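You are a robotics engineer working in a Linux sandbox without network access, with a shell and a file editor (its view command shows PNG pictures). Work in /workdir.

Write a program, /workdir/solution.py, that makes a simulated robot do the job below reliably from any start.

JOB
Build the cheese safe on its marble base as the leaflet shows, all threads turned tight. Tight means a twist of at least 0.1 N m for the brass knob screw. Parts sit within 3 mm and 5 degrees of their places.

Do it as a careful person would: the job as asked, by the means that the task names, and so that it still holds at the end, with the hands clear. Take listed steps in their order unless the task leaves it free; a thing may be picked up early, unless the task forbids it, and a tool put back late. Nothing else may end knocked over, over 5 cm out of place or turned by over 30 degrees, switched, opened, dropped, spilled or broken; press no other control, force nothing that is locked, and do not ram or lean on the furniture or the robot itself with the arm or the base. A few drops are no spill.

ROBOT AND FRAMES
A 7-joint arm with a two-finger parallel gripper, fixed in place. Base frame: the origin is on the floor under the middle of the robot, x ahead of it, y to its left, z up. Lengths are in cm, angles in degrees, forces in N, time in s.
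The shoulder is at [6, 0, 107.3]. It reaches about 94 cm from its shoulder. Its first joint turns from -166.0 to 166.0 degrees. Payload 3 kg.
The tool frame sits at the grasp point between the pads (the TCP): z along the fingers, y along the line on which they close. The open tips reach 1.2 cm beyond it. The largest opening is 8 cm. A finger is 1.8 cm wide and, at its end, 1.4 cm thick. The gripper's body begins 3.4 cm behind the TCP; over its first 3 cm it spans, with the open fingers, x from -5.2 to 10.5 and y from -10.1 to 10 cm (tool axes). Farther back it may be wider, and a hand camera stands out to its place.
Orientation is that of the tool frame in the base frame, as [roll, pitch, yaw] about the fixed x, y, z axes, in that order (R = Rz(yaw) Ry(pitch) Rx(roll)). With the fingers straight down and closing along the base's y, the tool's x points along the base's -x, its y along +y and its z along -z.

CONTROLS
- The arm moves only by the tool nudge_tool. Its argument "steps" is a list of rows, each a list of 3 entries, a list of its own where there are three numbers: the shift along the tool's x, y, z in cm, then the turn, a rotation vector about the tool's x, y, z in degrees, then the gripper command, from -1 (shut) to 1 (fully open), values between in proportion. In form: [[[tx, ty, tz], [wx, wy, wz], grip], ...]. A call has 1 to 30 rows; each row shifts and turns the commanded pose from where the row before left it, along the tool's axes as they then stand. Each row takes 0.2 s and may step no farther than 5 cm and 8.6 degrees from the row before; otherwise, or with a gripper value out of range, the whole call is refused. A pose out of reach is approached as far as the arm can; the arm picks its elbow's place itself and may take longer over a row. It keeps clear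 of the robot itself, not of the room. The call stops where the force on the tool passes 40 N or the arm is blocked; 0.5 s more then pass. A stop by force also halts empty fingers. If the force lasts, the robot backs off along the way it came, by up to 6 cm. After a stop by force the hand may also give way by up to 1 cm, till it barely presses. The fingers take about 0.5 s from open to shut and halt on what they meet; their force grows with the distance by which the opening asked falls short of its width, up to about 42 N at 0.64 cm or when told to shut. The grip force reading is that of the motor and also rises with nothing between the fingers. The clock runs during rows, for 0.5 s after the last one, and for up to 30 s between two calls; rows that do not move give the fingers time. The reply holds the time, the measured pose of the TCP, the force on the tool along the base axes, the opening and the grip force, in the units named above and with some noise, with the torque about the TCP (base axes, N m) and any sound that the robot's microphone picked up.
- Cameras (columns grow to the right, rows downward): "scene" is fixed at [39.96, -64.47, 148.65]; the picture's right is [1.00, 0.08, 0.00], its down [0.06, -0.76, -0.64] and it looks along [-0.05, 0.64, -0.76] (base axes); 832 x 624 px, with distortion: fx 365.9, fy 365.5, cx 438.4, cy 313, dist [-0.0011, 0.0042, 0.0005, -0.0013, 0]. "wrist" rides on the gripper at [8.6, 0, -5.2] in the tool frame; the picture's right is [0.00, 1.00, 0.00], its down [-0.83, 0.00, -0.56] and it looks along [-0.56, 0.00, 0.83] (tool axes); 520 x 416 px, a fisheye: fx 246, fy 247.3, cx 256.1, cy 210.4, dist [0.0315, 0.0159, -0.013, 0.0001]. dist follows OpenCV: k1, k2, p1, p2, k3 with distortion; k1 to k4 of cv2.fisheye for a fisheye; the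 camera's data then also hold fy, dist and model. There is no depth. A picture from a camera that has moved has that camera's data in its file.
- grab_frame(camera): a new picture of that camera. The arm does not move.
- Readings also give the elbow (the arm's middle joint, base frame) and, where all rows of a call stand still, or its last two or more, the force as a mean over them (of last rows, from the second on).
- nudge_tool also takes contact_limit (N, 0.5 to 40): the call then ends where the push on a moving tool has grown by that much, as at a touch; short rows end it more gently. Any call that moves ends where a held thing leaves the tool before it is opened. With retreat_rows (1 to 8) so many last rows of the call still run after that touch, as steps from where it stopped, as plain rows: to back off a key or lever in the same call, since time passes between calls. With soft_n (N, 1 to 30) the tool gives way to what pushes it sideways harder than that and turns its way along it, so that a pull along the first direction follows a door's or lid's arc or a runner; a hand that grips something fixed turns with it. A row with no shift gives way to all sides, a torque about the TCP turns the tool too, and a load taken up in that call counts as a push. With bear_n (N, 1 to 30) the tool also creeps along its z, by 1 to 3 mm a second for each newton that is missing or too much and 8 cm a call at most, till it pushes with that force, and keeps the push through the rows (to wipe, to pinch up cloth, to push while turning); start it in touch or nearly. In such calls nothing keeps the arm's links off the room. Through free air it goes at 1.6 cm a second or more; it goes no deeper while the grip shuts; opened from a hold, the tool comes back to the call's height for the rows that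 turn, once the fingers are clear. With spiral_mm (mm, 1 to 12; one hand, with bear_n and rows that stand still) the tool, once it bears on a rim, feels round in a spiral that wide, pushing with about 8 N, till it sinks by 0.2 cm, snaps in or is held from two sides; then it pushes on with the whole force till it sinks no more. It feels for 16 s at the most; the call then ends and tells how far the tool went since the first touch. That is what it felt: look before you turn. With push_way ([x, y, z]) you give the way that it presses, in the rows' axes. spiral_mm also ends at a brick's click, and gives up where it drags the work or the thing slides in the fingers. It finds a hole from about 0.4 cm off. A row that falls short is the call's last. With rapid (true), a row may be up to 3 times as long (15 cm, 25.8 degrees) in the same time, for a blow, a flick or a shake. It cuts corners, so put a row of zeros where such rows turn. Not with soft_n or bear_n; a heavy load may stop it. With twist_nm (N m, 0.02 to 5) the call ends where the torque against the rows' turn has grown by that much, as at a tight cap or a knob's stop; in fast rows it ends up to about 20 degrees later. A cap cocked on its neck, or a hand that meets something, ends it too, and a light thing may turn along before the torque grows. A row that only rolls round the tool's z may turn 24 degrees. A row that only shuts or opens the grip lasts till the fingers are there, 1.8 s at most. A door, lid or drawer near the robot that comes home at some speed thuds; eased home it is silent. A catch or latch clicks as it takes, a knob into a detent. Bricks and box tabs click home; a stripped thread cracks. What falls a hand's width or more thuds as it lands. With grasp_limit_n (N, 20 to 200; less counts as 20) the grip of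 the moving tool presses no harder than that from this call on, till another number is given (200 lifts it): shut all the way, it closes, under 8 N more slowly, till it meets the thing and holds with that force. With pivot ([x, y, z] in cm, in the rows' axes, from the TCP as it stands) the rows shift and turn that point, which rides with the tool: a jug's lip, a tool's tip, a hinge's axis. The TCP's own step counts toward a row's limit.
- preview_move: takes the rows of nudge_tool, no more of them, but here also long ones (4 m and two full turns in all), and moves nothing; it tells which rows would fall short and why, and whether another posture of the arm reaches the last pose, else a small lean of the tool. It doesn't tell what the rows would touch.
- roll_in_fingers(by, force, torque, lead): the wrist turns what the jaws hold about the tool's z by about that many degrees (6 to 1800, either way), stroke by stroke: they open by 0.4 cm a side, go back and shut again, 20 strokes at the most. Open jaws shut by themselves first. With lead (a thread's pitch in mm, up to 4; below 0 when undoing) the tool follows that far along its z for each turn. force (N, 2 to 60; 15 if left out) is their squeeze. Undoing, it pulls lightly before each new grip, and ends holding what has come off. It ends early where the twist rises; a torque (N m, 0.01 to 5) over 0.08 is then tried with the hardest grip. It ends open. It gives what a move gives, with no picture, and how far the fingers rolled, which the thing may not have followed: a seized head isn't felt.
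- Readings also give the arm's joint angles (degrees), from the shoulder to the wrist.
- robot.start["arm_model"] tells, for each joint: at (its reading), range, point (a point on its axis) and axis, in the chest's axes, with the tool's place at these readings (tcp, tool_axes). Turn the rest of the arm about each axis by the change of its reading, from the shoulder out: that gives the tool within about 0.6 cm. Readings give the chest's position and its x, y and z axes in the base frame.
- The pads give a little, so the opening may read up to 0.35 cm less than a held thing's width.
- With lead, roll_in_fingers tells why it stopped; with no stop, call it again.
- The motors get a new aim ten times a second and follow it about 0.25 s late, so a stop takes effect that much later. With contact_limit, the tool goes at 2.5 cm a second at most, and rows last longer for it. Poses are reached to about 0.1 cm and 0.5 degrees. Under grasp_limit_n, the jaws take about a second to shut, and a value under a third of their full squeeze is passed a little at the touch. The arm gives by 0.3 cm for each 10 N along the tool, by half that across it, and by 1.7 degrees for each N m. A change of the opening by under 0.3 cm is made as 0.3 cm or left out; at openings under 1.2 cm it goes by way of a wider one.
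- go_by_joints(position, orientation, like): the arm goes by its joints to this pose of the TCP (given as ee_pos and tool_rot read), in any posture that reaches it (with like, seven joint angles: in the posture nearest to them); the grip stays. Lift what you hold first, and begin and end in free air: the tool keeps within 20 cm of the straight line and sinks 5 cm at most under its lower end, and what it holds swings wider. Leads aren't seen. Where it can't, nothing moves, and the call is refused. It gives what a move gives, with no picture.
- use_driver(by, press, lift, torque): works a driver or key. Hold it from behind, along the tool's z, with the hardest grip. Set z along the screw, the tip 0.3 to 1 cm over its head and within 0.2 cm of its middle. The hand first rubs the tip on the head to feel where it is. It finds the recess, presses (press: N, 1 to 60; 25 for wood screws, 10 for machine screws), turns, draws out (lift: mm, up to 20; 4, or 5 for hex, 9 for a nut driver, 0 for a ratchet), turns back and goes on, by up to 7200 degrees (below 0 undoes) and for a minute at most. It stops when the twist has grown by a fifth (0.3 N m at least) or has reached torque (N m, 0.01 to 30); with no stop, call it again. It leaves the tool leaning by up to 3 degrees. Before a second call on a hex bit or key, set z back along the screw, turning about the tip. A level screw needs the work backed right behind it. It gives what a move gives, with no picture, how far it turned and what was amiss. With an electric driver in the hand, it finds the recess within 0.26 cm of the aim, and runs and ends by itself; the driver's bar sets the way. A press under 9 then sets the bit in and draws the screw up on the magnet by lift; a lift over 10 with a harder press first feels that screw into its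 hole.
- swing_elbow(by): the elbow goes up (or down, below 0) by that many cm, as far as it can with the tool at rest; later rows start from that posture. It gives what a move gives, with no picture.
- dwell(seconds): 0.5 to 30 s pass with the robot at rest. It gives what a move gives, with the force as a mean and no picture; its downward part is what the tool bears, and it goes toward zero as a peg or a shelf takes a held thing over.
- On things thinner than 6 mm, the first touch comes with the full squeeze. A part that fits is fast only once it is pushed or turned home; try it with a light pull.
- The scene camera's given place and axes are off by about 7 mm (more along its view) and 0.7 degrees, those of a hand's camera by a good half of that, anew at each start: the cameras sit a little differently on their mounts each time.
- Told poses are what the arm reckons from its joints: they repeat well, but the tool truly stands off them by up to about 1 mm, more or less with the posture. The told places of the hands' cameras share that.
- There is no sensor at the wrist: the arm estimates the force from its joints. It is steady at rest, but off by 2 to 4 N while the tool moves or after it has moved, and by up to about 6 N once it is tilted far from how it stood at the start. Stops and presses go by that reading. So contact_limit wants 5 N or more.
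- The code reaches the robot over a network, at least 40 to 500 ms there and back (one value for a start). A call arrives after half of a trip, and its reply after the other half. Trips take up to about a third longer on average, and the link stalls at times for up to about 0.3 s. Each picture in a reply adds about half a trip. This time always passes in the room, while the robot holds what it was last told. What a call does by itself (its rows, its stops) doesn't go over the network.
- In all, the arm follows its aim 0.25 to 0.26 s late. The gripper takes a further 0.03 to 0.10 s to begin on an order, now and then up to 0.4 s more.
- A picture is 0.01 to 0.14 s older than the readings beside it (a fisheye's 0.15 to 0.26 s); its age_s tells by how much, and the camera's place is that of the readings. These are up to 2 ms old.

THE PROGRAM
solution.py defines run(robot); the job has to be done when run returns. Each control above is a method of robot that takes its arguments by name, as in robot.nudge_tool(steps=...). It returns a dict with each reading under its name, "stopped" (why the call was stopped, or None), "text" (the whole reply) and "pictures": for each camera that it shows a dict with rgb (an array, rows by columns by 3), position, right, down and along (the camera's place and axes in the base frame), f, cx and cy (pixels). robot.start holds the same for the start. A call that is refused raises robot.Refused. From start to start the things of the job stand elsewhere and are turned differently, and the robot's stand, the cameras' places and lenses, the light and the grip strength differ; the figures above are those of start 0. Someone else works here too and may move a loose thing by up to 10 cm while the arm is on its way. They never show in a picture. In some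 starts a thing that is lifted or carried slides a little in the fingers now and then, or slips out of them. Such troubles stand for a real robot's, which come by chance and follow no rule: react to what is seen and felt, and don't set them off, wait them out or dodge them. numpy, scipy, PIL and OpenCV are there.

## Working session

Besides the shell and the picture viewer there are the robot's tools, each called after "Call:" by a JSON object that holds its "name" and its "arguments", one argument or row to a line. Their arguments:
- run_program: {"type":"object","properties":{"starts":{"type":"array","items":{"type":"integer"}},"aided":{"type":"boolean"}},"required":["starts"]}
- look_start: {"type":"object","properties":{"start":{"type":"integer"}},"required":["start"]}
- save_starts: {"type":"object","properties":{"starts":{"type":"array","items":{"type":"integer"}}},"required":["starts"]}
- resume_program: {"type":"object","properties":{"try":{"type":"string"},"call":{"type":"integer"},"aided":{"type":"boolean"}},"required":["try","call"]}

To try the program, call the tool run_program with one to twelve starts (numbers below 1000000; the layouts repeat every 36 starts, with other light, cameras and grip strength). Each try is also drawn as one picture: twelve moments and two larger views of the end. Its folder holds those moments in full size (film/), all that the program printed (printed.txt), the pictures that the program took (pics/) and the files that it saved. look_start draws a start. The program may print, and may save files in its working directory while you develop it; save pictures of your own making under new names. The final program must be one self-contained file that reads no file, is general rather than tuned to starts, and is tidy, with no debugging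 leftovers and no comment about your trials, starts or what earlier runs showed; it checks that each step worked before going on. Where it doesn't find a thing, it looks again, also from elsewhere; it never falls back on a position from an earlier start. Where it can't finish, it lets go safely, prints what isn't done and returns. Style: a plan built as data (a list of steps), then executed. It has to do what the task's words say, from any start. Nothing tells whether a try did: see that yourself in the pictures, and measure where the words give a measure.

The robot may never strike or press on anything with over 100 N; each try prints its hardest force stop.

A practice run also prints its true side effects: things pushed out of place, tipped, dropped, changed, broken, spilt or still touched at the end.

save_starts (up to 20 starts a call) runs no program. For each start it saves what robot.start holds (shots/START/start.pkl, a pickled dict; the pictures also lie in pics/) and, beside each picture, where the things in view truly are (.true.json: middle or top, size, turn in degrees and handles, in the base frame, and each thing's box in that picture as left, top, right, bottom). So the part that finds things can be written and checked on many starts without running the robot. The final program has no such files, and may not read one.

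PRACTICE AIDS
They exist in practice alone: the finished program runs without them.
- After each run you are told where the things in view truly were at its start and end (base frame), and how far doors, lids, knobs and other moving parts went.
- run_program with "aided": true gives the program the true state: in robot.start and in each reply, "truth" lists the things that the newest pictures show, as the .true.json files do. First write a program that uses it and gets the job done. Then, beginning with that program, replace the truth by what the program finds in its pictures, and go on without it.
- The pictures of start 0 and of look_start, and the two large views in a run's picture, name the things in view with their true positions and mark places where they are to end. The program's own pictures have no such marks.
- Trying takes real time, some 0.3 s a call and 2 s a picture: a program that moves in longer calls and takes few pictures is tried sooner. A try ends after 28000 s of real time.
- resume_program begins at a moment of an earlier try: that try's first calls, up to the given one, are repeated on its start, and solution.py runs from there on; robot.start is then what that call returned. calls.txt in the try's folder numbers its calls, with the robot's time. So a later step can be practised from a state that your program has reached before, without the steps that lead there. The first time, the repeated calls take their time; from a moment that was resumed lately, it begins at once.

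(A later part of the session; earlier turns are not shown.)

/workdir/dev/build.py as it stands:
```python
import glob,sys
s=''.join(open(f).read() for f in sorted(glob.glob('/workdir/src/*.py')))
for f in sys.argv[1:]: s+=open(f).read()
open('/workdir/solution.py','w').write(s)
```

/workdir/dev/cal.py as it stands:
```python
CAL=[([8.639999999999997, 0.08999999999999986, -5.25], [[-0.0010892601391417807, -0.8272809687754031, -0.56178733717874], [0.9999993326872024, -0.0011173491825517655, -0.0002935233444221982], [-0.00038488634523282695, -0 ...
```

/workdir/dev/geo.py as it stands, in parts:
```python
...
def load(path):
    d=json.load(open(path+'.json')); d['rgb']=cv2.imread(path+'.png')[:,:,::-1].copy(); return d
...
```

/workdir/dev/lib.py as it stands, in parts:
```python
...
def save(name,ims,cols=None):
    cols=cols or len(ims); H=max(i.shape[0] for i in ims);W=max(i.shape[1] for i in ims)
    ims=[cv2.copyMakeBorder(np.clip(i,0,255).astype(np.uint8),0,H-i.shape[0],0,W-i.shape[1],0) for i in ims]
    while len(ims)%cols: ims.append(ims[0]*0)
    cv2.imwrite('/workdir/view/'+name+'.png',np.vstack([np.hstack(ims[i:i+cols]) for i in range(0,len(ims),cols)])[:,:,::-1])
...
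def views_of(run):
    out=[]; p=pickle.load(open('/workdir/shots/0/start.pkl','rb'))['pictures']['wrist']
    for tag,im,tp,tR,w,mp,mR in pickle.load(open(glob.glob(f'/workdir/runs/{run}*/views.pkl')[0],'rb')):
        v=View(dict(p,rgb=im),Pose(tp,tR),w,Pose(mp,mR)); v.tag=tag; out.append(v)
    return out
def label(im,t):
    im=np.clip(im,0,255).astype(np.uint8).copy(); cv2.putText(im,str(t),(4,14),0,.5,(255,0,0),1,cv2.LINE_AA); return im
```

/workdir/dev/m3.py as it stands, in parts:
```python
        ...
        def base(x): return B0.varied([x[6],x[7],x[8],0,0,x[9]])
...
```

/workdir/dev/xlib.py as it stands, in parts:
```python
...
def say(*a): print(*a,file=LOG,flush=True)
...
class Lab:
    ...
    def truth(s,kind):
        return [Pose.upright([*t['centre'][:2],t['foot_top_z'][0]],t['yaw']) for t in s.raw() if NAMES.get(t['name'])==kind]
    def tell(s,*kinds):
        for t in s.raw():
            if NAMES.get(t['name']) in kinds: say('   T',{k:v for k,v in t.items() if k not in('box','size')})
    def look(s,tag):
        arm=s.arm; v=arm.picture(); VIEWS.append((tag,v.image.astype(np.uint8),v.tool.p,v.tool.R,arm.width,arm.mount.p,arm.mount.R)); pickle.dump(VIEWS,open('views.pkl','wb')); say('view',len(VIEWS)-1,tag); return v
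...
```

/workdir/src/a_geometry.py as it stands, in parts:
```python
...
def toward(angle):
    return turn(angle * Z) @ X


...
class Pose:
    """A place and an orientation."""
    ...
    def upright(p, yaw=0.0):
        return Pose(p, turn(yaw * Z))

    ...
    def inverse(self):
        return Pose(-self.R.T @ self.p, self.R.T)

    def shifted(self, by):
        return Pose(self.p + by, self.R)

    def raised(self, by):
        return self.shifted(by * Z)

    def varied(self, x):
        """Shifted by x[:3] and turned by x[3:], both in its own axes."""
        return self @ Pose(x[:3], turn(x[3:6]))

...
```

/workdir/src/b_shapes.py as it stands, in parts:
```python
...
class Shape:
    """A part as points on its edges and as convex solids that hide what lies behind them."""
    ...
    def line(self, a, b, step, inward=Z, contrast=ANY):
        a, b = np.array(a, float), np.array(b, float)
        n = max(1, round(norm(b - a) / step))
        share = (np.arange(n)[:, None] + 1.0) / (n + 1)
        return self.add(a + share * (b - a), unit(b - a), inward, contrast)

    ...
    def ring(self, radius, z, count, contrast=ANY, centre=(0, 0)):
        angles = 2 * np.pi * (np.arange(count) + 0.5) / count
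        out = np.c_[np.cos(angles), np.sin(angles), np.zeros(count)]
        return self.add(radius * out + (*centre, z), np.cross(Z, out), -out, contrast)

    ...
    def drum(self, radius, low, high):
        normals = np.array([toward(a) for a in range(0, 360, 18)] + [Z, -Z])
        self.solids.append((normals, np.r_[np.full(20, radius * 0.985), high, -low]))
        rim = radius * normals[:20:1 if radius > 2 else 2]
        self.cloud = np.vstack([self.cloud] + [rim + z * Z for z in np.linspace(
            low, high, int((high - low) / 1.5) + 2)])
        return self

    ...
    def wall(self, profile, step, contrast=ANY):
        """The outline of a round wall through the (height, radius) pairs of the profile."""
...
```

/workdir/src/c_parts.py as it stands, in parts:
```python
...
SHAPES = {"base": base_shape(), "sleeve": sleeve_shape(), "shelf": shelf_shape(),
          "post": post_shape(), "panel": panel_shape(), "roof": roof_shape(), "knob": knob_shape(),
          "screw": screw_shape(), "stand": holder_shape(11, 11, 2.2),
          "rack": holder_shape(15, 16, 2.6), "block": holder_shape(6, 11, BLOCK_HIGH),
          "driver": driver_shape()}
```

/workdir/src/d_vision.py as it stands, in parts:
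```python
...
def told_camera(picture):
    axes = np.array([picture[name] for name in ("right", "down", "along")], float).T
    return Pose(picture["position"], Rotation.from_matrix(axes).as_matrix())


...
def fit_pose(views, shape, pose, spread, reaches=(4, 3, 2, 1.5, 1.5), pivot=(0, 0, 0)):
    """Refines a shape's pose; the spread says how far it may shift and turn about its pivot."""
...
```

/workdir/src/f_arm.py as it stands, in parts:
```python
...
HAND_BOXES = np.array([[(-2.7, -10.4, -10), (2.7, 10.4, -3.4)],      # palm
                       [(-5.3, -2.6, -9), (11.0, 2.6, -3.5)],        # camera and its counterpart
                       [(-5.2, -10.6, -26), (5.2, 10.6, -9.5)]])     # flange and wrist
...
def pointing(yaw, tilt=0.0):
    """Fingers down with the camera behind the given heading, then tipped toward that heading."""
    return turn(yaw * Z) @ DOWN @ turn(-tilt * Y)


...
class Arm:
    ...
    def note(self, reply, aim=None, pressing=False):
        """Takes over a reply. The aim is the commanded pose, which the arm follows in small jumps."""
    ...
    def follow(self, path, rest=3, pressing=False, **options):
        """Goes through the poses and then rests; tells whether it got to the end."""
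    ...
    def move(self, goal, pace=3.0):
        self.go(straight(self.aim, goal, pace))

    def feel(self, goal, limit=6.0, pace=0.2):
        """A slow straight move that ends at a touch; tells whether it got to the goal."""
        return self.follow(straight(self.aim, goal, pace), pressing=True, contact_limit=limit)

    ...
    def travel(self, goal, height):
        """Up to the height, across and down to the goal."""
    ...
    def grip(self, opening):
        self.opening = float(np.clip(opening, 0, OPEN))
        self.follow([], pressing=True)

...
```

View /workdir/view/a.png

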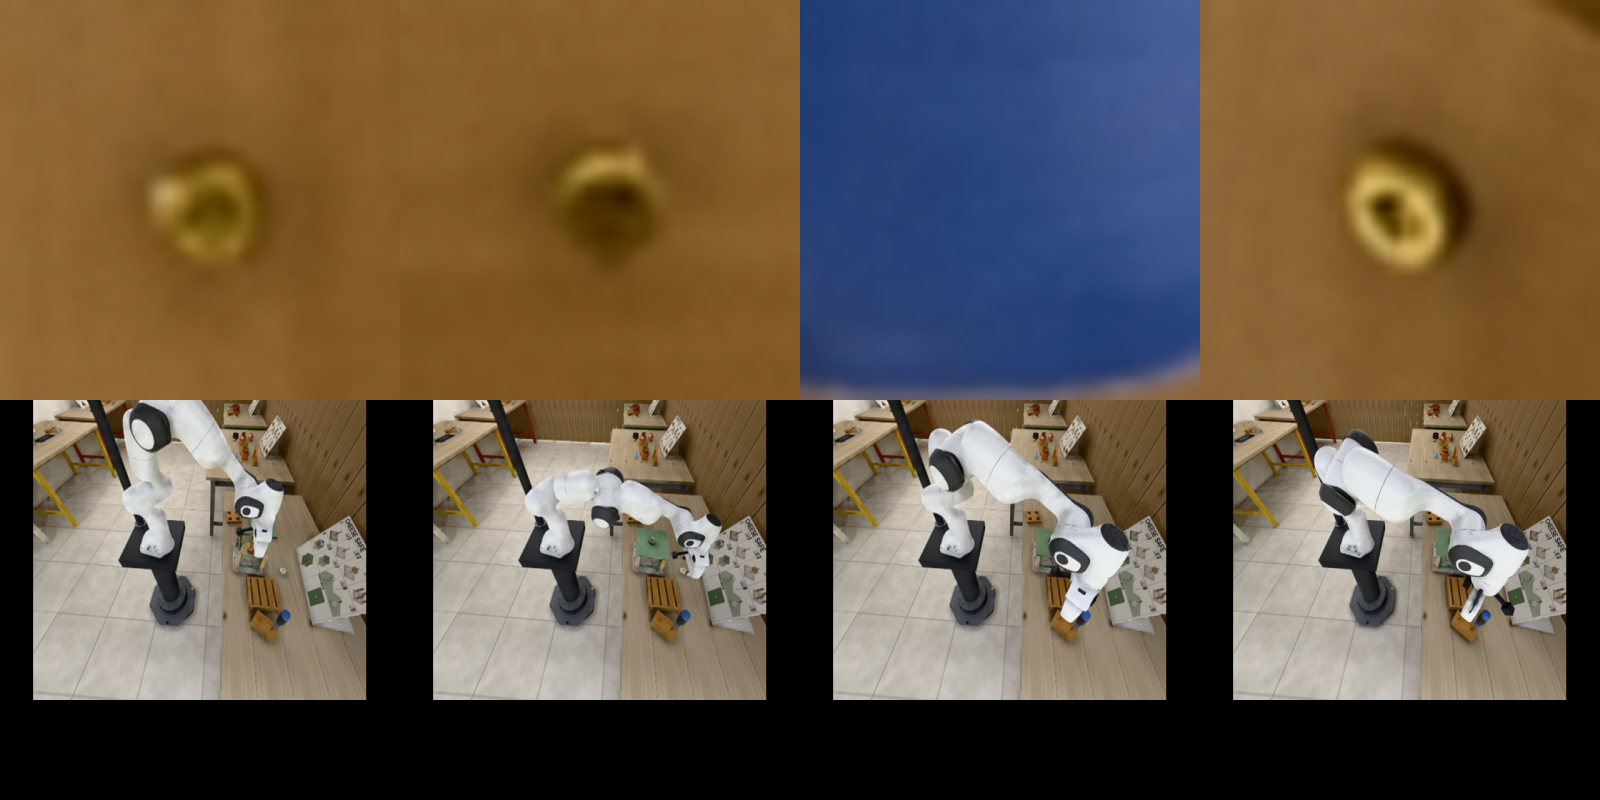

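```bash
cd /workdir && ls runs/00[4-7]_start0/pics | grep -c scene; ls runs/00[4-7]_start0/pics/*scene*.png | head -30; python3 - <<'EOF'
import cv2,numpy as np
ims=[]
for f in ('10_618s','11_634s','09_585s'):
    im=cv2.imread(f'/workdir/runs/013_start0/film/{f}.png'); 
    box={'10_618s':(300,190),'11_634s':(330,190),'09_585s':(390,140)}[f]
    ims.append(cv2.resize(im[box[1]:box[1]+130,box[0]:box[0]+130],(520,520),interpolation=cv2.INTER_CUBIC))
cv2.imwrite('view/a.png',np.hstack(ims))
EOF
```

```text
8
runs/004_start0/pics/000_scene.png
runs/005_start0/pics/000_scene.png
runs/006_start0/pics/000_scene.png
runs/007_start0/pics/000_scene.png
```

```bash
cd /workdir && cat > dev/x7.py <<'EOF'
def run(robot):
    L=Lab(robot,CAL); arm=L.arm; base=L.base; dz=base.p[2]-74
    out=[]
    for yaw in (0,-90,45,90):
        arm.travel(Pose([42,-36,113],pointing(yaw)),106)
        p=robot.grab_frame(camera='scene')['pictures']['scene']; out.append((p,arm.tool.p,arm.tool.R))
    pickle.dump(out,open('scene.pkl','wb'))
    arm.travel(Pose([60,-35,104],pointing(0)),104)
    screw=L.truth('screw')[0].raised(dz); away=-35
    vs=[]
    for yaw in (away-45,away+45):
        arm.travel(Pose(screw.p+1.7*Z+(9)*Z-5*toward(away),pointing(yaw,12)),100); vs.append(L.look('screw'))
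    f=fit_pose(vs,SHAPES['screw'],screw,(.3,.3,.05,0,0,0)); say('screw',f.pose.p,f.quality)
    g=Pose(screw.p+(1.3+1.45)*Z,pointing(away+45,10))
    arm.grip(2.4); arm.move(g.shifted(-3*toward(away)+2*Z)); L.look('near'); L.tell('driver')
    say(arm.feel(g.raised(.5),5,.3)); L.look('near'); L.tell('driver')
    say(arm.feel(g.raised(-.5),5,.1)); L.look('touch'); L.tell('driver')
    arm.move(arm.aim.raised(.1)); arm.grip(0); L.look('grip')
    arm.move(arm.aim.raised(2),.5); L.look('up'); L.tell('driver','screw')
    arm.move(arm.aim.shifted(-4*toward(away)+2*Z)); arm.travel(Pose(base.p+23*Z,pointing(0)),100); L.look('held'); L.tell('driver','screw'); arm.grip(0)
EOF
python3 dev/build.py dev/xlib.py dev/cal.py dev/x7.py
```

```text
(no output)
```

Call:
{"name": "resume_program", "arguments": {
  "try": "runs/013_start0",
  "call": 295,
  "aided": true
}}

```text
start 0: the program ran to its end; ended at 706 s after 38 calls; force stops 0; side effects: cs screw is still touched; picture: runs/014_start0/film.png
truly, at the start (base frame, cm): marble base middle [62.0, -5.5, 82.1], turned -95.0 degrees; beech spacer sleeve middle [49.3, -22.2, 76.1], turned 12.0 degrees; round cheese shelf middle [57.6, 13.0, 75.1], turned -101.0 degrees; grooved post middle [50.9, 30.3, 80.8], turned -84.0 degrees; grooved post middle [51.6, 24.3, 80.8], turned -84.0 degrees; grooved post middle [57.5, 25.0, 80.8], turned -84.0 degrees; grooved post middle [56.8, 30.9, 80.8], turned -84.0 degrees; gauze panel middle [62.0, -25.8, 79.7], turned -90.0 degrees; gauze panel middle [66.0, -25.7, 79.7], turned -90.0 degrees; gauze panel middle [70.0, -25.7, 79.7], turned -90.0 degrees; gauze panel middle [74.0, -25.7, 79.7], turned -90.0 degrees; green safe roof middle [75.4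, 20.2, 75.4], turned 2.0 degrees; white china knob middle [82.7, -12.4, 75.0], turned 5.0 degrees; brass knob screw middle [63.7, -38.8, 78.0], turned -125.0 degrees; post holder middle [54.2, 27.6, 75.1], turned -84.0 degrees
truly, at the end (base frame, cm): marble base middle [62.0, -5.5, 82.1], turned -95.0 degrees; round cheese shelf middle [62.0, -5.5, 81.5], turned -102.0 degrees; grooved post middle [68.4, -13.1, 80.8], turned 85.0 degrees; grooved post middle [54.5, -11.9, 80.8], turned -5.0 degrees; gauze panel middle [61.4, -12.4, 81.1], turned 175.0 degrees; green safe roof middle [62.1, -5.5, 87.6], turned -5.0 degrees; white china knob middle [62.0, -5.5, 90.0], turned 5.0 degrees; brass knob screw middle [61.9, -5.5, 95.0], turned -134.0 degrees; panel holder middle [68.0, -25.7, 75.3], turned -90.0 degrees; cross screwdriver middle [68.5, -42.1, 84.8], turned 141.0 degrees; post holder middle [54.2, 27.6, 75.1], turned -84.0 degrees; screwdriver holder middle [66.2, -40.6, 76.2], turned -125.0 degrees; leaflet middle [103.1, -17.8, 87.3], turned -97.0 degrees
```

```bash
cd /workdir && tail -34 runs/014_start0/trace.txt | cut -c1-170; tail -3 runs/014_start0/calls.txt; cat > /tmp/v.py <<'EOF'
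exec(open('/workdir/dev/lib.py').read())
V=views_of('014')
ims=[label(v.image,v.tag) for v in V[:8]]
for p,tp,tR in pickle.load(open('/workdir/runs/014_start0/scene.pkl','rb')):
    cam=told_camera(p); T=Pose(tp,tR); im=cv2.resize(p['rgb'],None,fx=2,fy=2,interpolation=cv2.INTER_CUBIC)
    def pr(P): q=cam.inverse()(T(P)); return 2*(q[:2]/q[2]*p['f']+(p['cx'],p['cy']))
    for lo,hi in HAND_BOXES[:2]:
        C=np.array([[(lo,hi)[i][0],(lo,hi)[j][1],(lo,hi)[k][2]] for i in(0,1) for j in(0,1) for k in(0,1)])
        for a in range(8):
            for b in (1,2,4):
                if not a&b: cv2.line(im,tuple(pr(C[a]).astype(int)),tuple(pr(C[a|b]).astype(int)),(255,0,0),1)
    c=pr([2,0,-7]).astype(int); ims.append(im[max(0,c[1]-220):c[1]+196,c[0]-260:c[0]+260])
save('a',ims,4)
EOF
python3 /tmp/v.py
```

```text
  . 653.6 [41.95, -36.08, 113.03] [179.9, -0.1, -135.2] [0.35 0.8  0.05] [0.01, 0.23, 0.14] 3.02 0.1 
  . 657.5 [42.0, -36.07, 113.03] [-180.0, 0.0, -89.9] [-0.47  0.43 -0.59] [-0.07, 0.06, 0.08] 3.02 0.0 
  . 662.5 [60.01, -35.1, 104.02] [179.7, 0.0, -179.8] [0.26 1.7  0.32] [-0.32, 0.09, 0.16] 3.02 0.2 
  . 669.1 [59.61, -35.97, 87.88] [-179.9, 12.0, 99.8] [ 0.24 -0.31 -0.37] [0.09, 0.07, 0.14] 3.02 0.1 
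view 0 screw
  . 676.1 [59.59, -35.95, 93.54] [179.8, 11.7, -170.3] [0.9 2.  0.2] [-0.25, 0.16, 0.18] 3.02 0.1 
  . 678.4 [59.63, -35.98, 87.88] [179.8, 11.7, -170.3] [-0.81  1.12 -0.15] [-0.04, 0.2, 0.24] 3.02 0.1 
view 1 screw
screw [ 63.72 -38.87  77.2 ] 0.8
  . 679.8 [59.62, -35.99, 87.88] [179.9, 12.2, -170.3] [-1.05  1.2  -0.04] [-0.04, -0.01, 0.2] 2.41 0.0 
  . 682.4 [61.23, -37.13, 81.93] [179.8, 10.3, -170.1] [-0.71  0.97 -1.25] [-0.09, 0.01, 0.19] 2.41 0.1 
view 2 near
   T {'name': 'cross screwdriver', 'centre': [68.5, -42.1, 84.8], 'yaw': 141.0, 'tilt': 86, 'foot_top_z': [74.5, 95.1], 'handles': [[68.8, -42.4, 90.5]]}
  . 686.5 [63.63, -38.85, 80.47] [179.8, 10.3, -170.1] [-0.62  0.95 -1.08] [-0.1, 0.08, 0.21] 2.41 0.0 
True
view 3 near
   T {'name': 'cross screwdriver', 'centre': [68.5, -42.1, 84.8], 'yaw': 141.0, 'tilt': 86, 'foot_top_z': [74.5, 95.1], 'handles': [[68.8, -42.4, 90.5]]}
  . 689.5 [63.62, -38.85, 79.87] [179.8, 10.3, -170.1] [-1.6  1.7  0.5] [-0.17, 0.01, 0.12] 2.41 0.0 stopped in row 10: the force on the tool changed by as much as was as
False
view 4 touch
   T {'name': 'cross screwdriver', 'centre': [68.5, -42.1, 84.8], 'yaw': 141.0, 'tilt': 86, 'foot_top_z': [74.5, 95.1], 'handles': [[68.8, -42.4, 90.5]]}
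  . 691.3 [63.63, -38.86, 79.97] [179.8, 10.3, -170.1] [-1.07  1.07 -0.08] [-0.18, -0.02, 0.06] 2.41 0.1 
  . 692.8 [63.64, -38.86, 79.98] [179.8, 9.8, -170.1] [-0.68  1.02 -0.05] [-0.01, 0.03, 0.12] 0.88 41.5 
view 5 grip
  . 695.2 [63.67, -38.89, 81.92] [179.8, 9.8, -170.1] [ 0.18  1.17 -0.41] [-0.07, 0.16, -0.02] 0.87 41.9 
view 6 up
   T {'name': 'brass knob screw', 'centre': [63.8, -38.9, 80.0], 'yaw': -124.0, 'tilt': 0, 'foot_top_z': [79.1, 80.8]}
   T {'name': 'cross screwdriver', 'centre': [68.5, -42.1, 84.8], 'yaw': 141.0, 'tilt': 86, 'foot_top_z': [74.5, 95.1], 'handles': [[68.8, -42.4, 90.5]]}
  . 698.0 [60.41, -36.57, 83.97] [179.8, 9.8, -170.1] [ 0.16  0.66 -0.45] [-0.06, 0.03, 0.24] 0.87 41.4 
  . 704.5 [62.08, -5.42, 96.91] [-179.9, -0.1, -179.9] [ 0.57  0.85 -0.53] [0.02, 0.18, 0.25] 0.87 42.2 
view 7 held
   T {'name': 'brass knob screw', 'centre': [61.9, -5.5, 95.0], 'yaw': -134.0, 'tilt': 10, 'foot_top_z': [94.0, 96.0]}
   T {'name': 'cross screwdriver', 'centre': [68.5, -42.1, 84.8], 'yaw': 141.0, 'tilt': 86, 'foot_top_z': [74.5, 95.1], 'handles': [[68.8, -42.4, 90.5]]}
  . 706.1 [62.08, -5.42, 96.92] [-179.9, -0.1, -179.9] [ 0.6   0.9  -0.48] [0.03, 0.21, 0.25] 0.87 42.0 
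331 704.6 s grab_frame
332 704.8 s grab_frame
333 706.1 s nudge_tool
```

View /workdir/view/a.png

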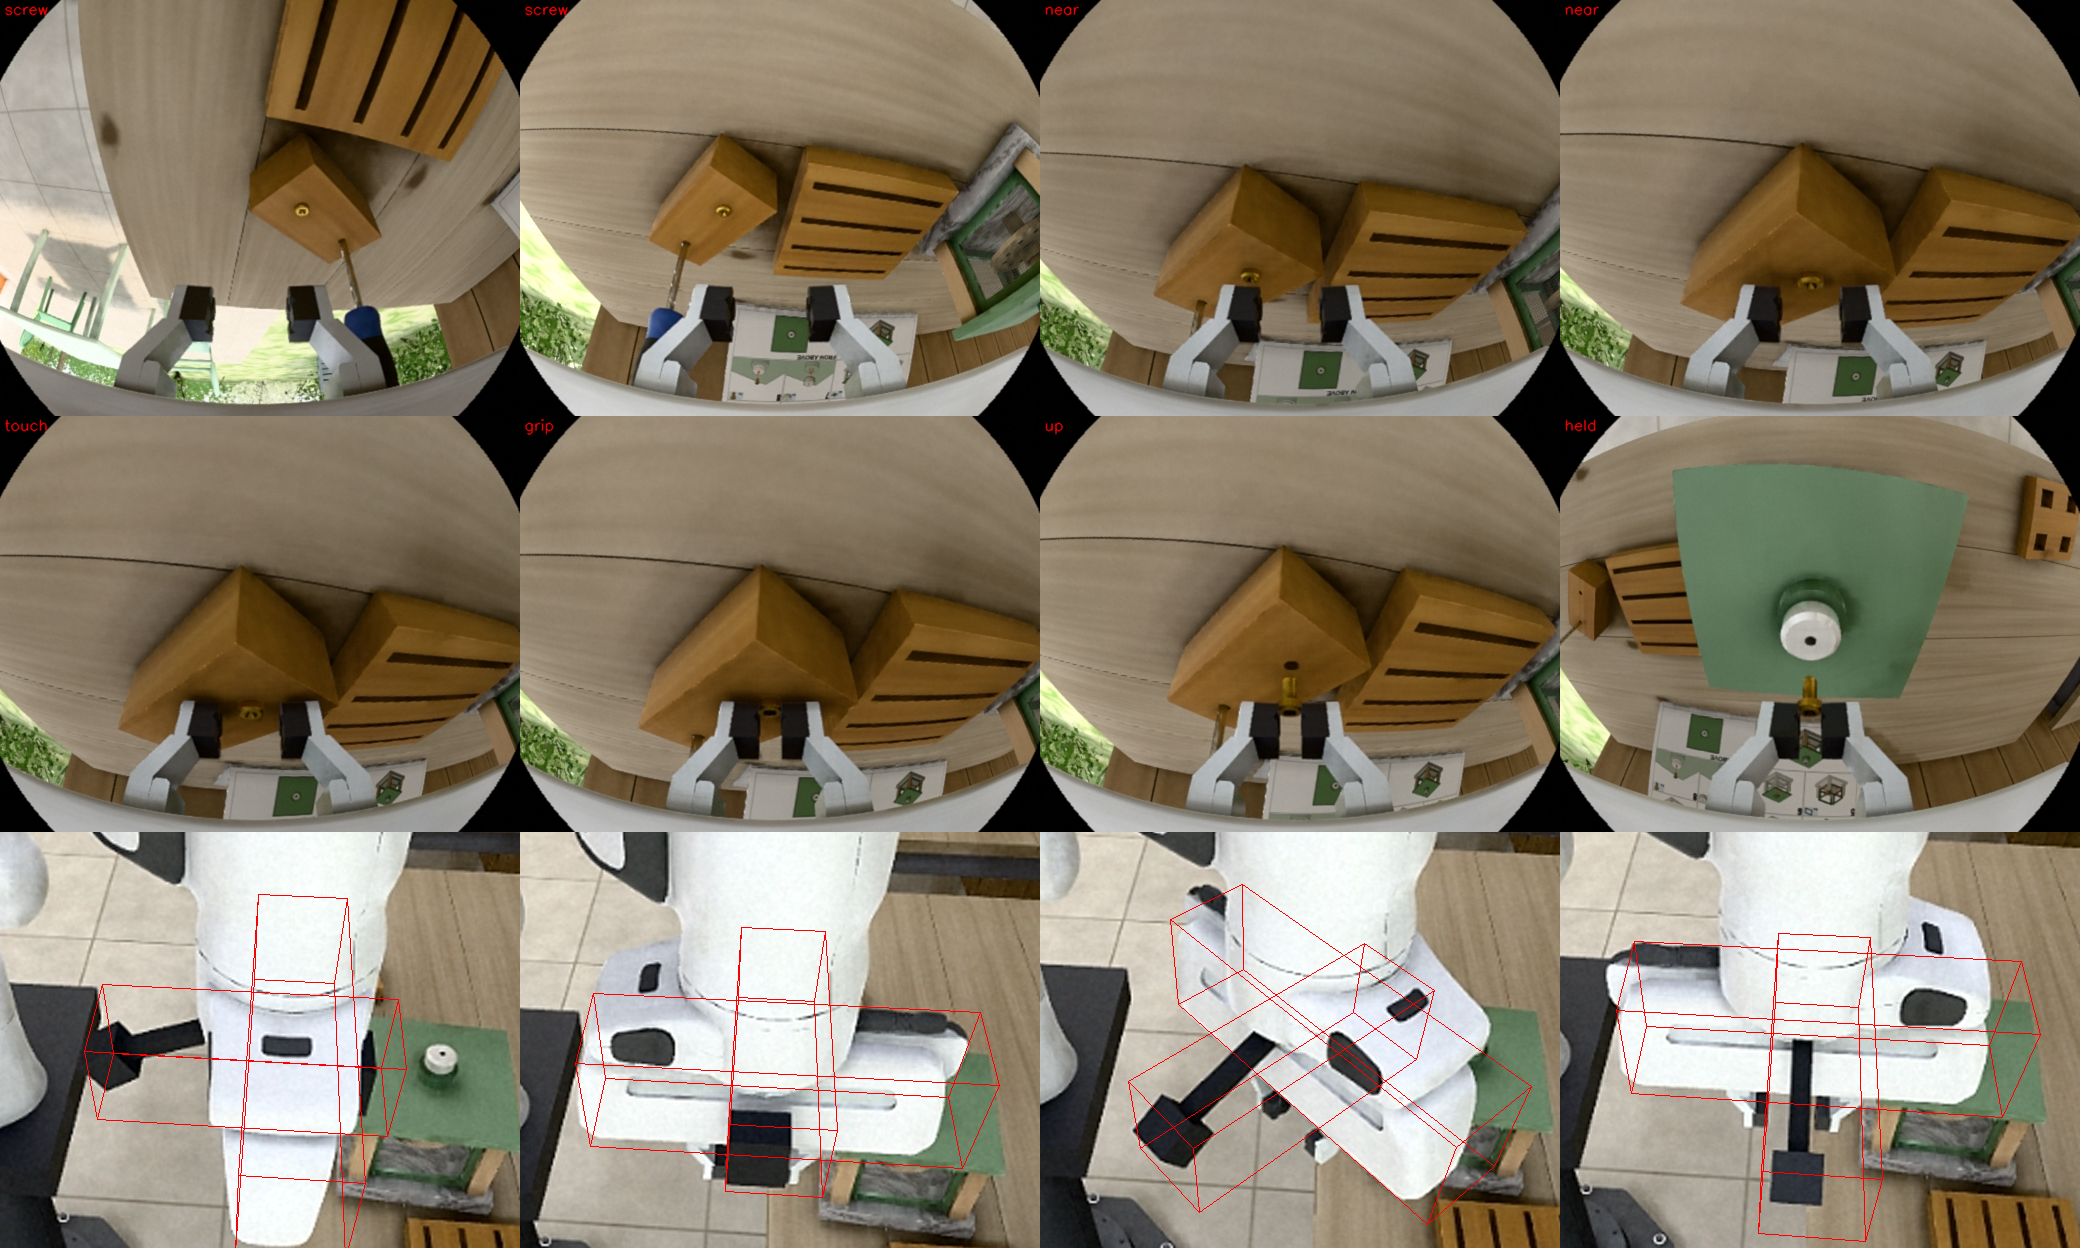

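```bash
cd /workdir && cat > dev/x8.py <<'EOF'
PATTERN=[(0,0),(0,0),(0,.1),(0,-.1),(.1,0),(-.1,0),(.1,.1),(-.1,-.1),(.1,-.1),(-.1,.1)]
def run(robot):
    L=Lab(robot,CAL); arm=L.arm; base=L.base; dz=base.p[2]-74
    shank=Shape().wall([(0.1,.25),(1.0,.25)],.1).ring(.24,0.02,16).drum(.25,0,1.3)
    hold=Pose([0,0,1.3+1.48],pointing(0,10)).inverse()
    top=base.p+17*Z
    arm.move(Pose.upright(top+1.5*Z,0)@hold.inverse()); v=L.look('over')
    f=fit_pose([v],shank,v.tool@hold,(.3,.2,.03,2,2,0),pivot=(0,0,1.5)); say('screw',f.x,f.quality); L.tell('screw','knob')
    hold=v.tool.inverse()@f.pose
    v.blockers=[(shank,f.pose)]
    k=fit_pose([v],SHAPES['knob'],Pose(base.p+15*Z),(.2,.2,.03,0,0,0)); say('knob',k.x,k.quality); top=k.pose.p+2*Z
    for off in PATTERN:
        g=Pose.upright(top+(*off,0),0)@hold.inverse(); arm.move(g.raised(.3)); L.look('hover'); arm.feel(g.raised(-1.2),5,.1); say('at',(arm.tool@hold).p-top)
        if (arm.tool@hold).p[2]<top[2]-.5: break
        arm.move(arm.aim.raised(.4))
    else: return
    L.look('in'); L.tell('screw'); arm.grip(2.2); L.look('free'); L.tell('screw'); arm.move(arm.aim.raised(2)); 
    arm.move(Pose(top+4*Z,pointing(0))); L.look('standing'); L.tell('screw')
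    arm.move(Pose(top+1.75*Z,pointing(0)),.5); L.look('around')
    for i in range(4):
        r=robot.roll_in_fingers(by=720,force=15,torque=.2,lead=.8); arm.note(r); say(r['text']); arm.opening=arm.width; L.look('rolled'); L.tell('screw')
        if 'twist' in r['text']: break
EOF
python3 dev/build.py dev/xlib.py dev/cal.py dev/x8.py
```

```text
(no output)
```

Call:
{"name": "resume_program", "arguments": {
  "try": "runs/014_start0",
  "call": 333,
  "aided": true
}}

```text
start 0: the program ran to its end; ended at 924 s after 30 calls; force stops 0; side effects: none; picture: runs/015_start0/film.png
truly, at the start (base frame, cm): marble base middle [62.0, -5.5, 82.1], turned -95.0 degrees; beech spacer sleeve middle [49.3, -22.2, 76.1], turned 12.0 degrees; round cheese shelf middle [57.6, 13.0, 75.1], turned -101.0 degrees; grooved post middle [50.9, 30.3, 80.8], turned -84.0 degrees; grooved post middle [51.6, 24.3, 80.8], turned -84.0 degrees; grooved post middle [57.5, 25.0, 80.8], turned -84.0 degrees; grooved post middle [56.8, 30.9, 80.8], turned -84.0 degrees; gauze panel middle [62.0, -25.8, 79.7], turned -90.0 degrees; gauze panel middle [66.0, -25.7, 79.7], turned -90.0 degrees; gauze panel middle [70.0, -25.7, 79.7], turned -90.0 degrees; gauze panel middle [74.0, -25.7, 79.7], turned -90.0 degrees; green safe roof middle [75.4, 20.2, 75.4], turned 2.0 degrees; white china knob middle [82.7, -12.4, 75.0], turned 5.0 degrees; brass knob screw middle [63.7, -38.8, 78.0], turned -125.0 degrees; post holder middle [54.2, 27.6, 75.1], turned -84.0 degrees
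truly, at the end (base frame, cm): marble base middle [62.0, -5.5, 82.1], turned -95.0 degrees; round cheese shelf middle [62.0, -5.5, 81.5], turned -102.0 degrees; grooved post middle [68.4, -13.1, 80.8], turned 85.0 degrees; grooved post middle [54.5, -11.9, 80.8], turned -5.0 degrees; gauze panel middle [61.4, -12.4, 81.1], turned 175.0 degrees; green safe roof middle [62.1, -5.5, 87.6], turned -5.0 degrees; white china knob middle [62.0, -5.5, 90.0], turned 4.0 degrees; brass knob screw middle [62.0, -5.5, 90.5], turned -141.0 degrees; panel holder middle [68.0, -25.7, 75.3], turned -90.0 degrees; cross screwdriver middle [68.5, -42.1, 84.8], turned 141.0 degrees; post holder middle [54.2, 27.6, 75.1], turned -84.0 degrees; screwdriver holder middle [66.2, -40.6, 76.2], turned -125.0 degrees; leaflet middle [103.1, -17.8, 87.3], turned -97.0 degrees
```

```bash
cd /workdir && cat runs/015_start0/trace.txt | grep -v "^clock\|^ee_pos\|^tool_rot\|^wrist_force\|^torque\|^width\|^grasp_f\|^joint\|^elbow\|^chest" | cut -c1-400; tail -12 runs/015_start0/calls.txt; cat > /tmp/v.py <<'EOF'
exec(open('/workdir/dev/lib.py').read())
V=views_of('015')
ims=[label(cv2.resize(v.image[210:350,180:320],(420,420),interpolation=cv2.INTER_CUBIC),v.tag) for v in V[:12]]
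save('a',ims,4)
EOF
python3 /tmp/v.py
```

```text
  . 706.1 [62.07, -5.43, 96.89] [-179.9, -0.1, -179.9] [ 0.6   0.9  -0.48] [0.03, 0.21, 0.25] 0.87 42.1 
  . 708.8 [62.0, -5.39, 95.32] [-180.0, 9.8, -179.9] [ 0.21  1.12 -0.89] [-0.23, 0.1, 0.07] 0.87 41.8 
view 0 over
screw [ 0.19 -0.05  0.    0.3  -0.2   0.  ] 0.9642857142857143
   T {'name': 'white china knob', 'centre': [62.0, -5.5, 90.0], 'yaw': 5.0, 'tilt': 0, 'foot_top_z': [89.0, 91.0]}
   T {'name': 'brass knob screw', 'centre': [62.1, -5.4, 93.4], 'yaw': -134.0, 'tilt': 0, 'foot_top_z': [92.5, 94.3]}
knob [ 0.02 -0.01  0.    0.    0.    0.  ] 0.8524590163934426
  . 711.1 [61.86, -5.39, 94.07] [-179.5, 9.8, -179.8] [0.24 0.08 0.25] [-0.07, 0.16, 0.27] 0.87 41.8 
view 1 hover
  . 714.9 [61.79, -5.45, 92.87] [-179.5, 9.8, -179.8] [ 0.3 -0.4  1. ] [0.03, 0.13, 0.22] 0.9 41.9 stopped in row 15: the force on the tool changed by as much as was asked; the commanded pose now lies on the row's line, as far along as the tool got stopped in row 15: the force on the tool changed by as much as was asked; the commanded pose now lies on the row's line, as far along as the tool got
at [-0.06 -0.06 -0.9 ]
view 2 in
   T {'name': 'brass knob screw', 'centre': [62.0, -5.5, 90.9], 'yaw': -114.0, 'tilt': 0, 'foot_top_z': [90.1, 91.8]}
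  . 716.8 [61.77, -5.36, 92.86] [-179.5, 9.8, -179.8] [ 0.18  0.26 -0.11] [0.01, 0.1, 0.16] 2.2 0.1 
view 3 free
   T {'name': 'brass knob screw', 'centre': [62.0, -5.5, 90.9], 'yaw': -114.0, 'tilt': 0, 'foot_top_z': [90.1, 91.8]}
  . 719.2 [61.77, -5.42, 94.83] [-179.5, 9.8, -179.8] [-0.23  1.43 -0.8 ] [-0.06, 0.17, -0.1] 2.2 0.0 
  . 721.6 [62.04, -5.36, 94.98] [179.9, 0.0, 179.9] [-0.4   0.45 -0.43] [0.05, 0.09, 0.1] 2.2 0.0 
view 4 standing
   T {'name': 'brass knob screw', 'centre': [62.0, -5.5, 90.9], 'yaw': -114.0, 'tilt': 0, 'foot_top_z': [90.1, 91.8]}
  . 724.3 [62.04, -5.38, 92.72] [179.9, 0.0, 179.9] [ 0.6   1.31 -0.18] [-0.1, 0.19, 0.19] 2.2 0.0 
view 5 around
  . 772.3 [62.01, -5.47, 92.56] [179.9, 0.8, 178.6] [-0.51  1.33 -0.38] [-0.12, -0.06, 0.12] 1.72 0.1  fingers rolled: 720.0 strokes: 6
mean force: [-0.51, 1.33, -0.38]
fingers rolled: 720.0
strokes: 6
view 6 rolled
   T {'name': 'brass knob screw', 'centre': [62.0, -5.5, 90.7], 'yaw': -115.0, 'tilt': 0, 'foot_top_z': [89.9, 91.6]}
  . 820.0 [61.99, -5.46, 92.34] [179.9, 1.2, 176.9] [-0.13  1.38  0.22] [-0.1, 0.09, 0.13] 1.62 0.1  fingers rolled: 720.0 strokes: 6
mean force: [-0.13, 1.38, 0.22]
fingers rolled: 720.0
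strokes: 6
view 7 rolled
   T {'name': 'brass knob screw', 'centre': [62.0, -5.5, 90.5], 'yaw': -114.0, 'tilt': 0, 'foot_top_z': [89.7, 91.4]}
  . 870.6 [61.98, -5.47, 92.33] [-180.0, 1.1, 176.3] [ 0.17  0.74 -1.27] [-0.01, 0.13, 0.05] 1.62 0.1  fingers rolled: 720.0 strokes: 6
mean force: [0.17, 0.74, -1.27]
fingers rolled: 720.0
strokes: 6
view 8 rolled
   T {'name': 'brass knob screw', 'centre': [62.0, -5.5, 90.5], 'yaw': -138.0, 'tilt': 0, 'foot_top_z': [89.7, 91.4]}
  . 923.4 [61.95, -5.48, 92.45] [179.7, 1.1, 175.7] [ 0.5  -0.34 -0.6 ] [-0.02, 0.15, -0.02] 1.73 0.0  fingers rolled: 720.0 strokes: 6
mean force: [0.5, -0.34, -0.6]
fingers rolled: 720.0
strokes: 6
view 9 rolled
   T {'name': 'brass knob screw', 'centre': [62.0, -5.5, 90.5], 'yaw': -141.0, 'tilt': 0, 'foot_top_z': [89.7, 91.4]}
352 772.3 s roll_in_fingers
353 772.4 s grab_frame
354 772.6 s grab_frame
355 820.0 s roll_in_fingers
356 820.1 s grab_frame
357 820.3 s grab_frame
358 870.6 s roll_in_fingers
359 870.7 s grab_frame
360 871.0 s grab_frame
361 923.4 s roll_in_fingers
362 923.5 s grab_frame
363 923.7 s grab_frame
```

View /workdir/view/a.png

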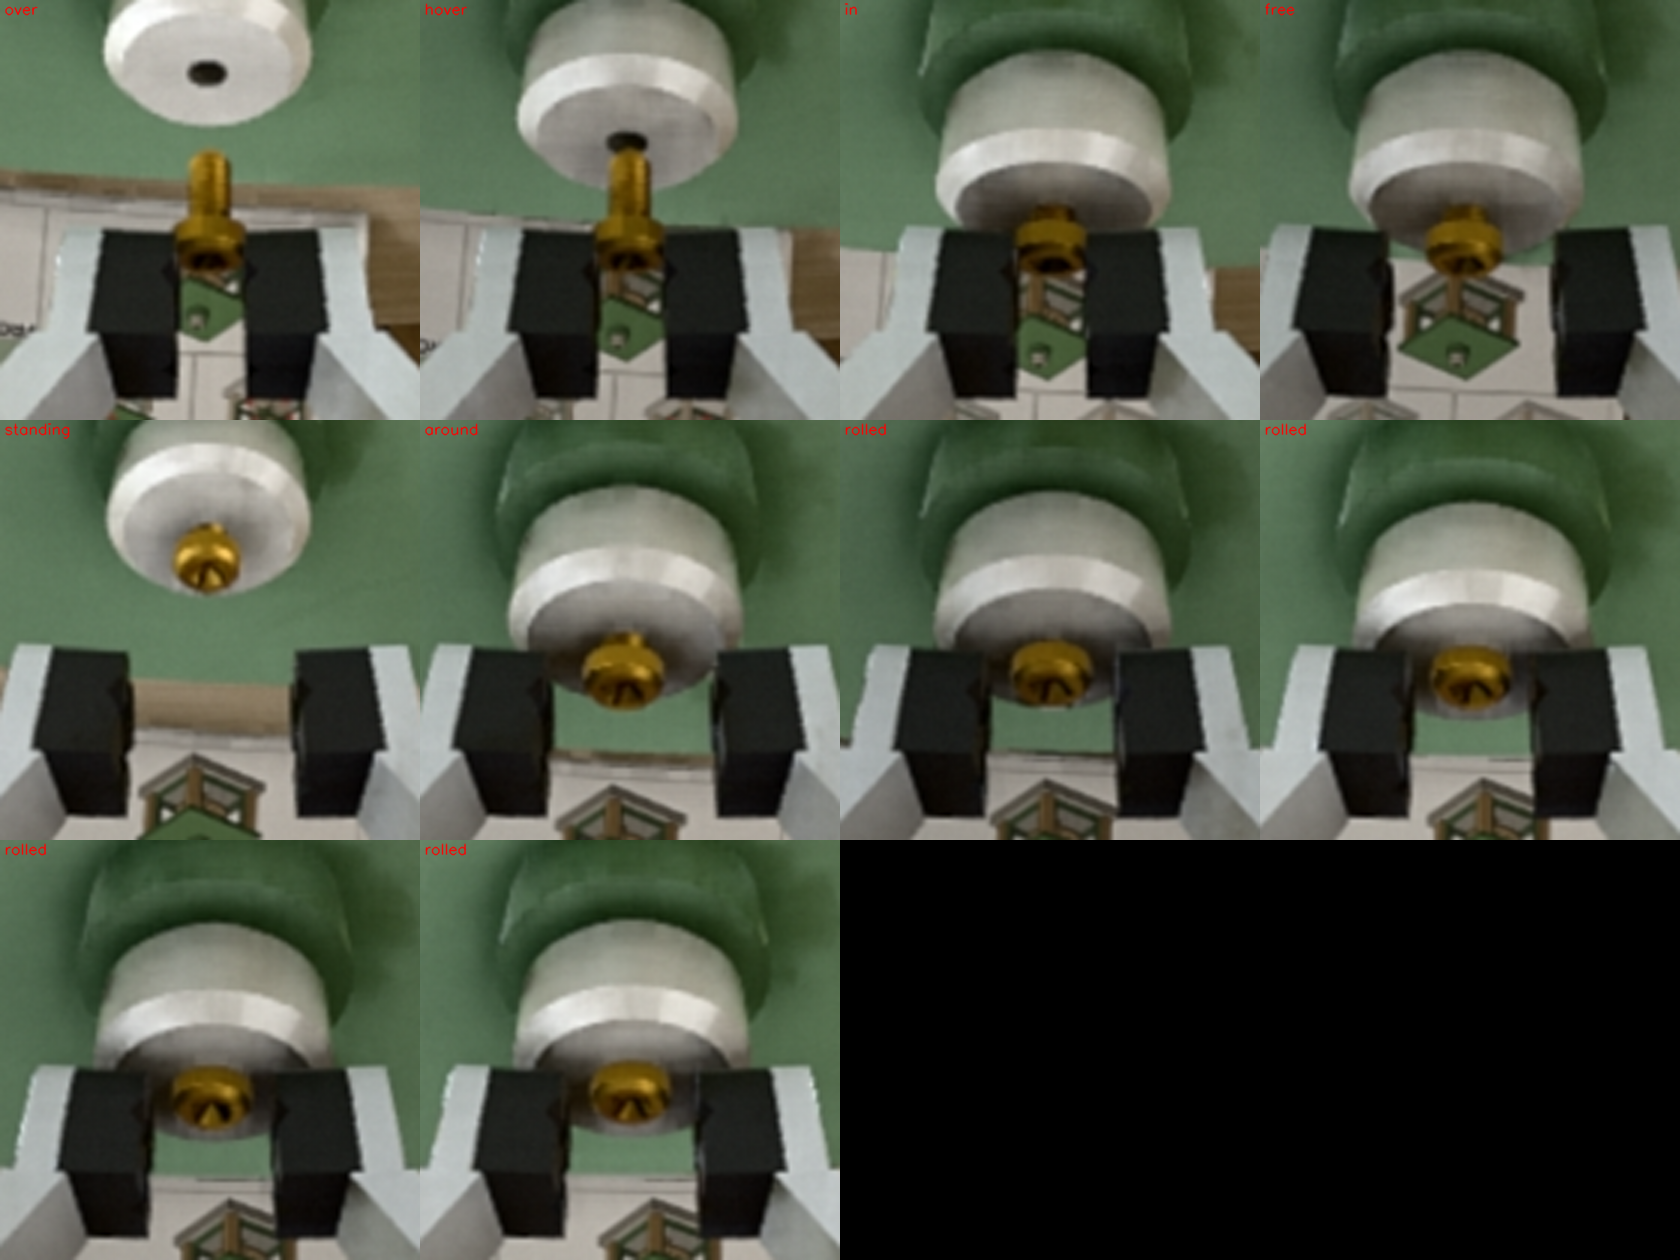

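```bash
cd /workdir && cat > dev/x9.py <<'EOF'
def run(robot):
    L=Lab(robot,CAL); arm=L.arm; base=L.base; dz=base.p[2]-74
    top=base.p+17*Z
    def roll(step,n,tag,**k):
        out=[]
        for i in range(n):
            arm.follow([arm.aim.varied([0,0,0,0,0,step])],rest=5,pressing=True,**k); out.append(arm.reply['torque'][2])
        say(tag,out,np.mean(out[1:]),arm.stopped,arm.width,arm.reply['grasp_force']); L.tell('screw')
    arm.grip(2.2); arm.move(Pose(top+1.5*Z,pointing(60))); arm.feel(arm.aim.raised(-.6),5,.1); arm.move(arm.aim.raised(.1)); say(arm.tool.p-top)
    roll(3,8,'free')
    arm.grip(0); roll(3,14,'gripped')
    arm.grip(2.2); roll(3,6,'free')
    arm.grip(0); arm.follow([arm.aim.varied([0,0,0,0,0,2*i]) for i in range(1,16)],pressing=True,twist_nm=.15); L.tell('screw')
    arm.grip(2.2); arm.move(Pose(arm.aim.p,pointing(60)))
    r=robot.roll_in_fingers(by=120,force=60,torque=.15,lead=.8); arm.note(r);arm.opening=arm.width; L.tell('screw')
    r=robot.roll_in_fingers(by=120,force=60,torque=.15); arm.note(r);arm.opening=arm.width; L.tell('screw')
EOF
python3 dev/build.py dev/xlib.py dev/cal.py dev/x9.py
```

```text
(no output)
```

Call:
{"name": "resume_program", "arguments": {
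  "try": "runs/015_start0",
  "call": 358,
  "aided": true
}}

```text
start 0: the program ran to its end; ended at 967 s after 47 calls; force stops 0; side effects: none; picture: runs/016_start0/film.png
truly, at the start (base frame, cm): marble base middle [62.0, -5.5, 82.1], turned -95.0 degrees; beech spacer sleeve middle [49.3, -22.2, 76.1], turned 12.0 degrees; round cheese shelf middle [57.6, 13.0, 75.1], turned -101.0 degrees; grooved post middle [50.9, 30.3, 80.8], turned -84.0 degrees; grooved post middle [51.6, 24.3, 80.8], turned -84.0 degrees; grooved post middle [57.5, 25.0, 80.8], turned -84.0 degrees; grooved post middle [56.8, 30.9, 80.8], turned -84.0 degrees; gauze panel middle [62.0, -25.8, 79.7], turned -90.0 degrees; gauze panel middle [66.0, -25.7, 79.7], turned -90.0 degrees; gauze panel middle [70.0, -25.7, 79.7], turned -90.0 degrees; gauze panel middle [74.0, -25.7, 79.7], turned -90.0 degrees; green safe roof middle [75.4, 20.2, 75.4], turned 2.0 degrees; white china knob middle [82.7, -12.4, 75.0], turned 5.0 degrees; brass knob screw middle [63.7, -38.8, 78.0], turned -125.0 degrees; post holder middle [54.2, 27.6, 75.1], turned -84.0 degrees
truly, at the end (base frame, cm): marble base middle [62.0, -5.5, 82.1], turned -95.0 degrees; round cheese shelf middle [62.0, -5.5, 81.5], turned -102.0 degrees; grooved post middle [68.4, -13.1, 80.8], turned 85.0 degrees; grooved post middle [54.5, -11.9, 80.8], turned -5.0 degrees; gauze panel middle [61.4, -12.4, 81.1], turned 175.0 degrees; green safe roof middle [62.1, -5.5, 87.6], turned -5.0 degrees; white china knob middle [62.0, -5.5, 90.0], turned 4.0 degrees; brass knob screw middle [62.0, -5.5, 90.5], turned -166.0 degrees; panel holder middle [68.0, -25.7, 75.3], turned -90.0 degrees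; cross screwdriver middle [68.5, -42.1, 84.8], turned 141.0 degrees; post holder middle [54.2, 27.6, 75.1], turned -84.0 degrees; screwdriver holder middle [66.2, -40.6, 76.2], turned -125.0 degrees; leaflet middle [103.1, -17.8, 87.3], turned -97.0 degrees
```

```bash
cd /workdir && grep -v "^  \." runs/016_start0/trace.txt | cut -c1-300; tail -11 runs/016_start0/trace.txt | cut -c1-330; head -6 runs/016_start0/trace.txt | cut -c1-130
```

```text
[0.02 0.05 1.34]
free [0.06, 0.12, 0.09, 0.02, 0.04, 0.09, 0.13, 0.08] 0.08142857142857142 None 2.24 0.0
   T {'name': 'brass knob screw', 'centre': [62.0, -5.5, 90.5], 'yaw': -138.0, 'tilt': 0, 'foot_top_z': [89.7, 91.4]}
gripped [0.19, 0.13, 0.05, 0.0, 0.07, 0.09, 0.15, 0.08, 0.15, 0.2, 0.18, 0.18, 0.15, 0.09] 0.11692307692307691 None 0.91 41.9
   T {'name': 'brass knob screw', 'centre': [62.0, -5.5, 90.5], 'yaw': -158.0, 'tilt': 0, 'foot_top_z': [89.7, 91.4]}
free [0.02, 0.13, 0.03, 0.13, 0.09, 0.01] 0.078 None 2.21 0.0
   T {'name': 'brass knob screw', 'centre': [62.0, -5.5, 90.5], 'yaw': -158.0, 'tilt': 0, 'foot_top_z': [89.7, 91.4]}
   T {'name': 'brass knob screw', 'centre': [62.0, -5.5, 90.5], 'yaw': -156.0, 'tilt': 0, 'foot_top_z': [89.7, 91.4]}
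   T {'name': 'brass knob screw', 'centre': [62.0, -5.5, 90.5], 'yaw': -164.0, 'tilt': 0, 'foot_top_z': [89.7, 91.4]}
   T {'name': 'brass knob screw', 'centre': [62.0, -5.5, 90.5], 'yaw': -166.0, 'tilt': 0, 'foot_top_z': [89.7, 91.4]}
free [0.02, 0.13, 0.03, 0.13, 0.09, 0.01] 0.078 None 2.21 0.0
   T {'name': 'brass knob screw', 'centre': [62.0, -5.5, 90.5], 'yaw': -158.0, 'tilt': 0, 'foot_top_z': [89.7, 91.4]}
  . 936.5 [62.06, -5.5, 92.31] [180.0, -0.2, 156.1] [-0.9  -0.55 -0.79] [-0.15, 0.0, -0.01] 0.88 41.7 
  . 937.6 [62.03, -5.49, 92.31] [180.0, -0.1, 153.6] [ 0.  -0.6 -1.1] [0.0, 0.15, 0.0] 0.88 42.0 stopped in row 3: the torque grew by the amount asked; the commanded pose is now the measured one stopped in row 3: the torque grew by the amount asked; the commanded pose is now the measured one
   T {'name': 'brass knob screw', 'centre': [62.0, -5.5, 90.5], 'yaw': -156.0, 'tilt': 0, 'foot_top_z': [89.7, 91.4]}
  . 939.3 [62.03, -5.48, 92.31] [180.0, -0.1, 153.7] [ 0.28  0.37 -1.19] [-0.02, 0.26, 0.03] 2.18 0.0 
  . 943.7 [62.04, -5.5, 92.28] [179.8, -0.2, -119.9] [ 0.08  0.64 -0.35] [0.02, 0.03, 0.02] 2.18 0.1 
  . 955.6 [62.0, -5.48, 92.28] [179.9, -0.1, -141.1] [-0.64  1.05 -0.63] [-0.08, 0.11, 0.11] 1.69 0.1 the twist at the wrist rose to the torque asked for fingers rolled: 12.0 strokes: 2 stopped: the twist at the wrist rose to the torque asked for
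   T {'name': 'brass knob screw', 'centre': [62.0, -5.5, 90.5], 'yaw': -164.0, 'tilt': 0, 'foot_top_z': [89.7, 91.4]}
  . 967.1 [62.02, -5.46, 92.28] [180.0, -0.2, -144.7] [ 0.12  0.79 -0.84] [-0.07, 0.16, 0.19] 1.59 0.0 the twist at the wrist rose to the torque asked for fingers rolled: 2.0 strokes: 2 stopped: the twist at the wrist rose to the torque asked for
   T {'name': 'brass knob screw', 'centre': [62.0, -5.5, 90.5], 'yaw': -166.0, 'tilt': 0, 'foot_top_z': [89.7, 91.4]}
  . 870.6 [61.96, -5.49, 92.32] [-180.0, 1.1, 176.3] [ 0.17  0.74 -1.27] [-0.01, 0.13, 0.05] 1.62 0.0  fingers rolled: 720.0 strok
  . 872.1 [61.96, -5.49, 92.32] [-180.0, 1.1, 176.3] [ 0.18  0.71 -1.26] [-0.01, 0.09, 0.03] 2.24 0.0 
  . 876.1 [62.04, -5.38, 92.48] [179.8, 0.2, -120.1] [-0.24  1.05 -0.63] [-0.07, -0.01, 0.13] 2.24 0.0 
  . 878.1 [62.06, -5.38, 92.2] [179.8, 0.2, -120.1] [ 0.   1.2 -0.1] [-0.09, 0.16, 0.19] 2.24 0.1 stopped in row 7: the force on t
  . 879.6 [62.04, -5.4, 92.33] [179.8, 0.2, -120.1] [ 0.51  0.96 -0.82] [-0.09, 0.26, 0.21] 2.24 0.0 
[0.02 0.05 1.34]
```

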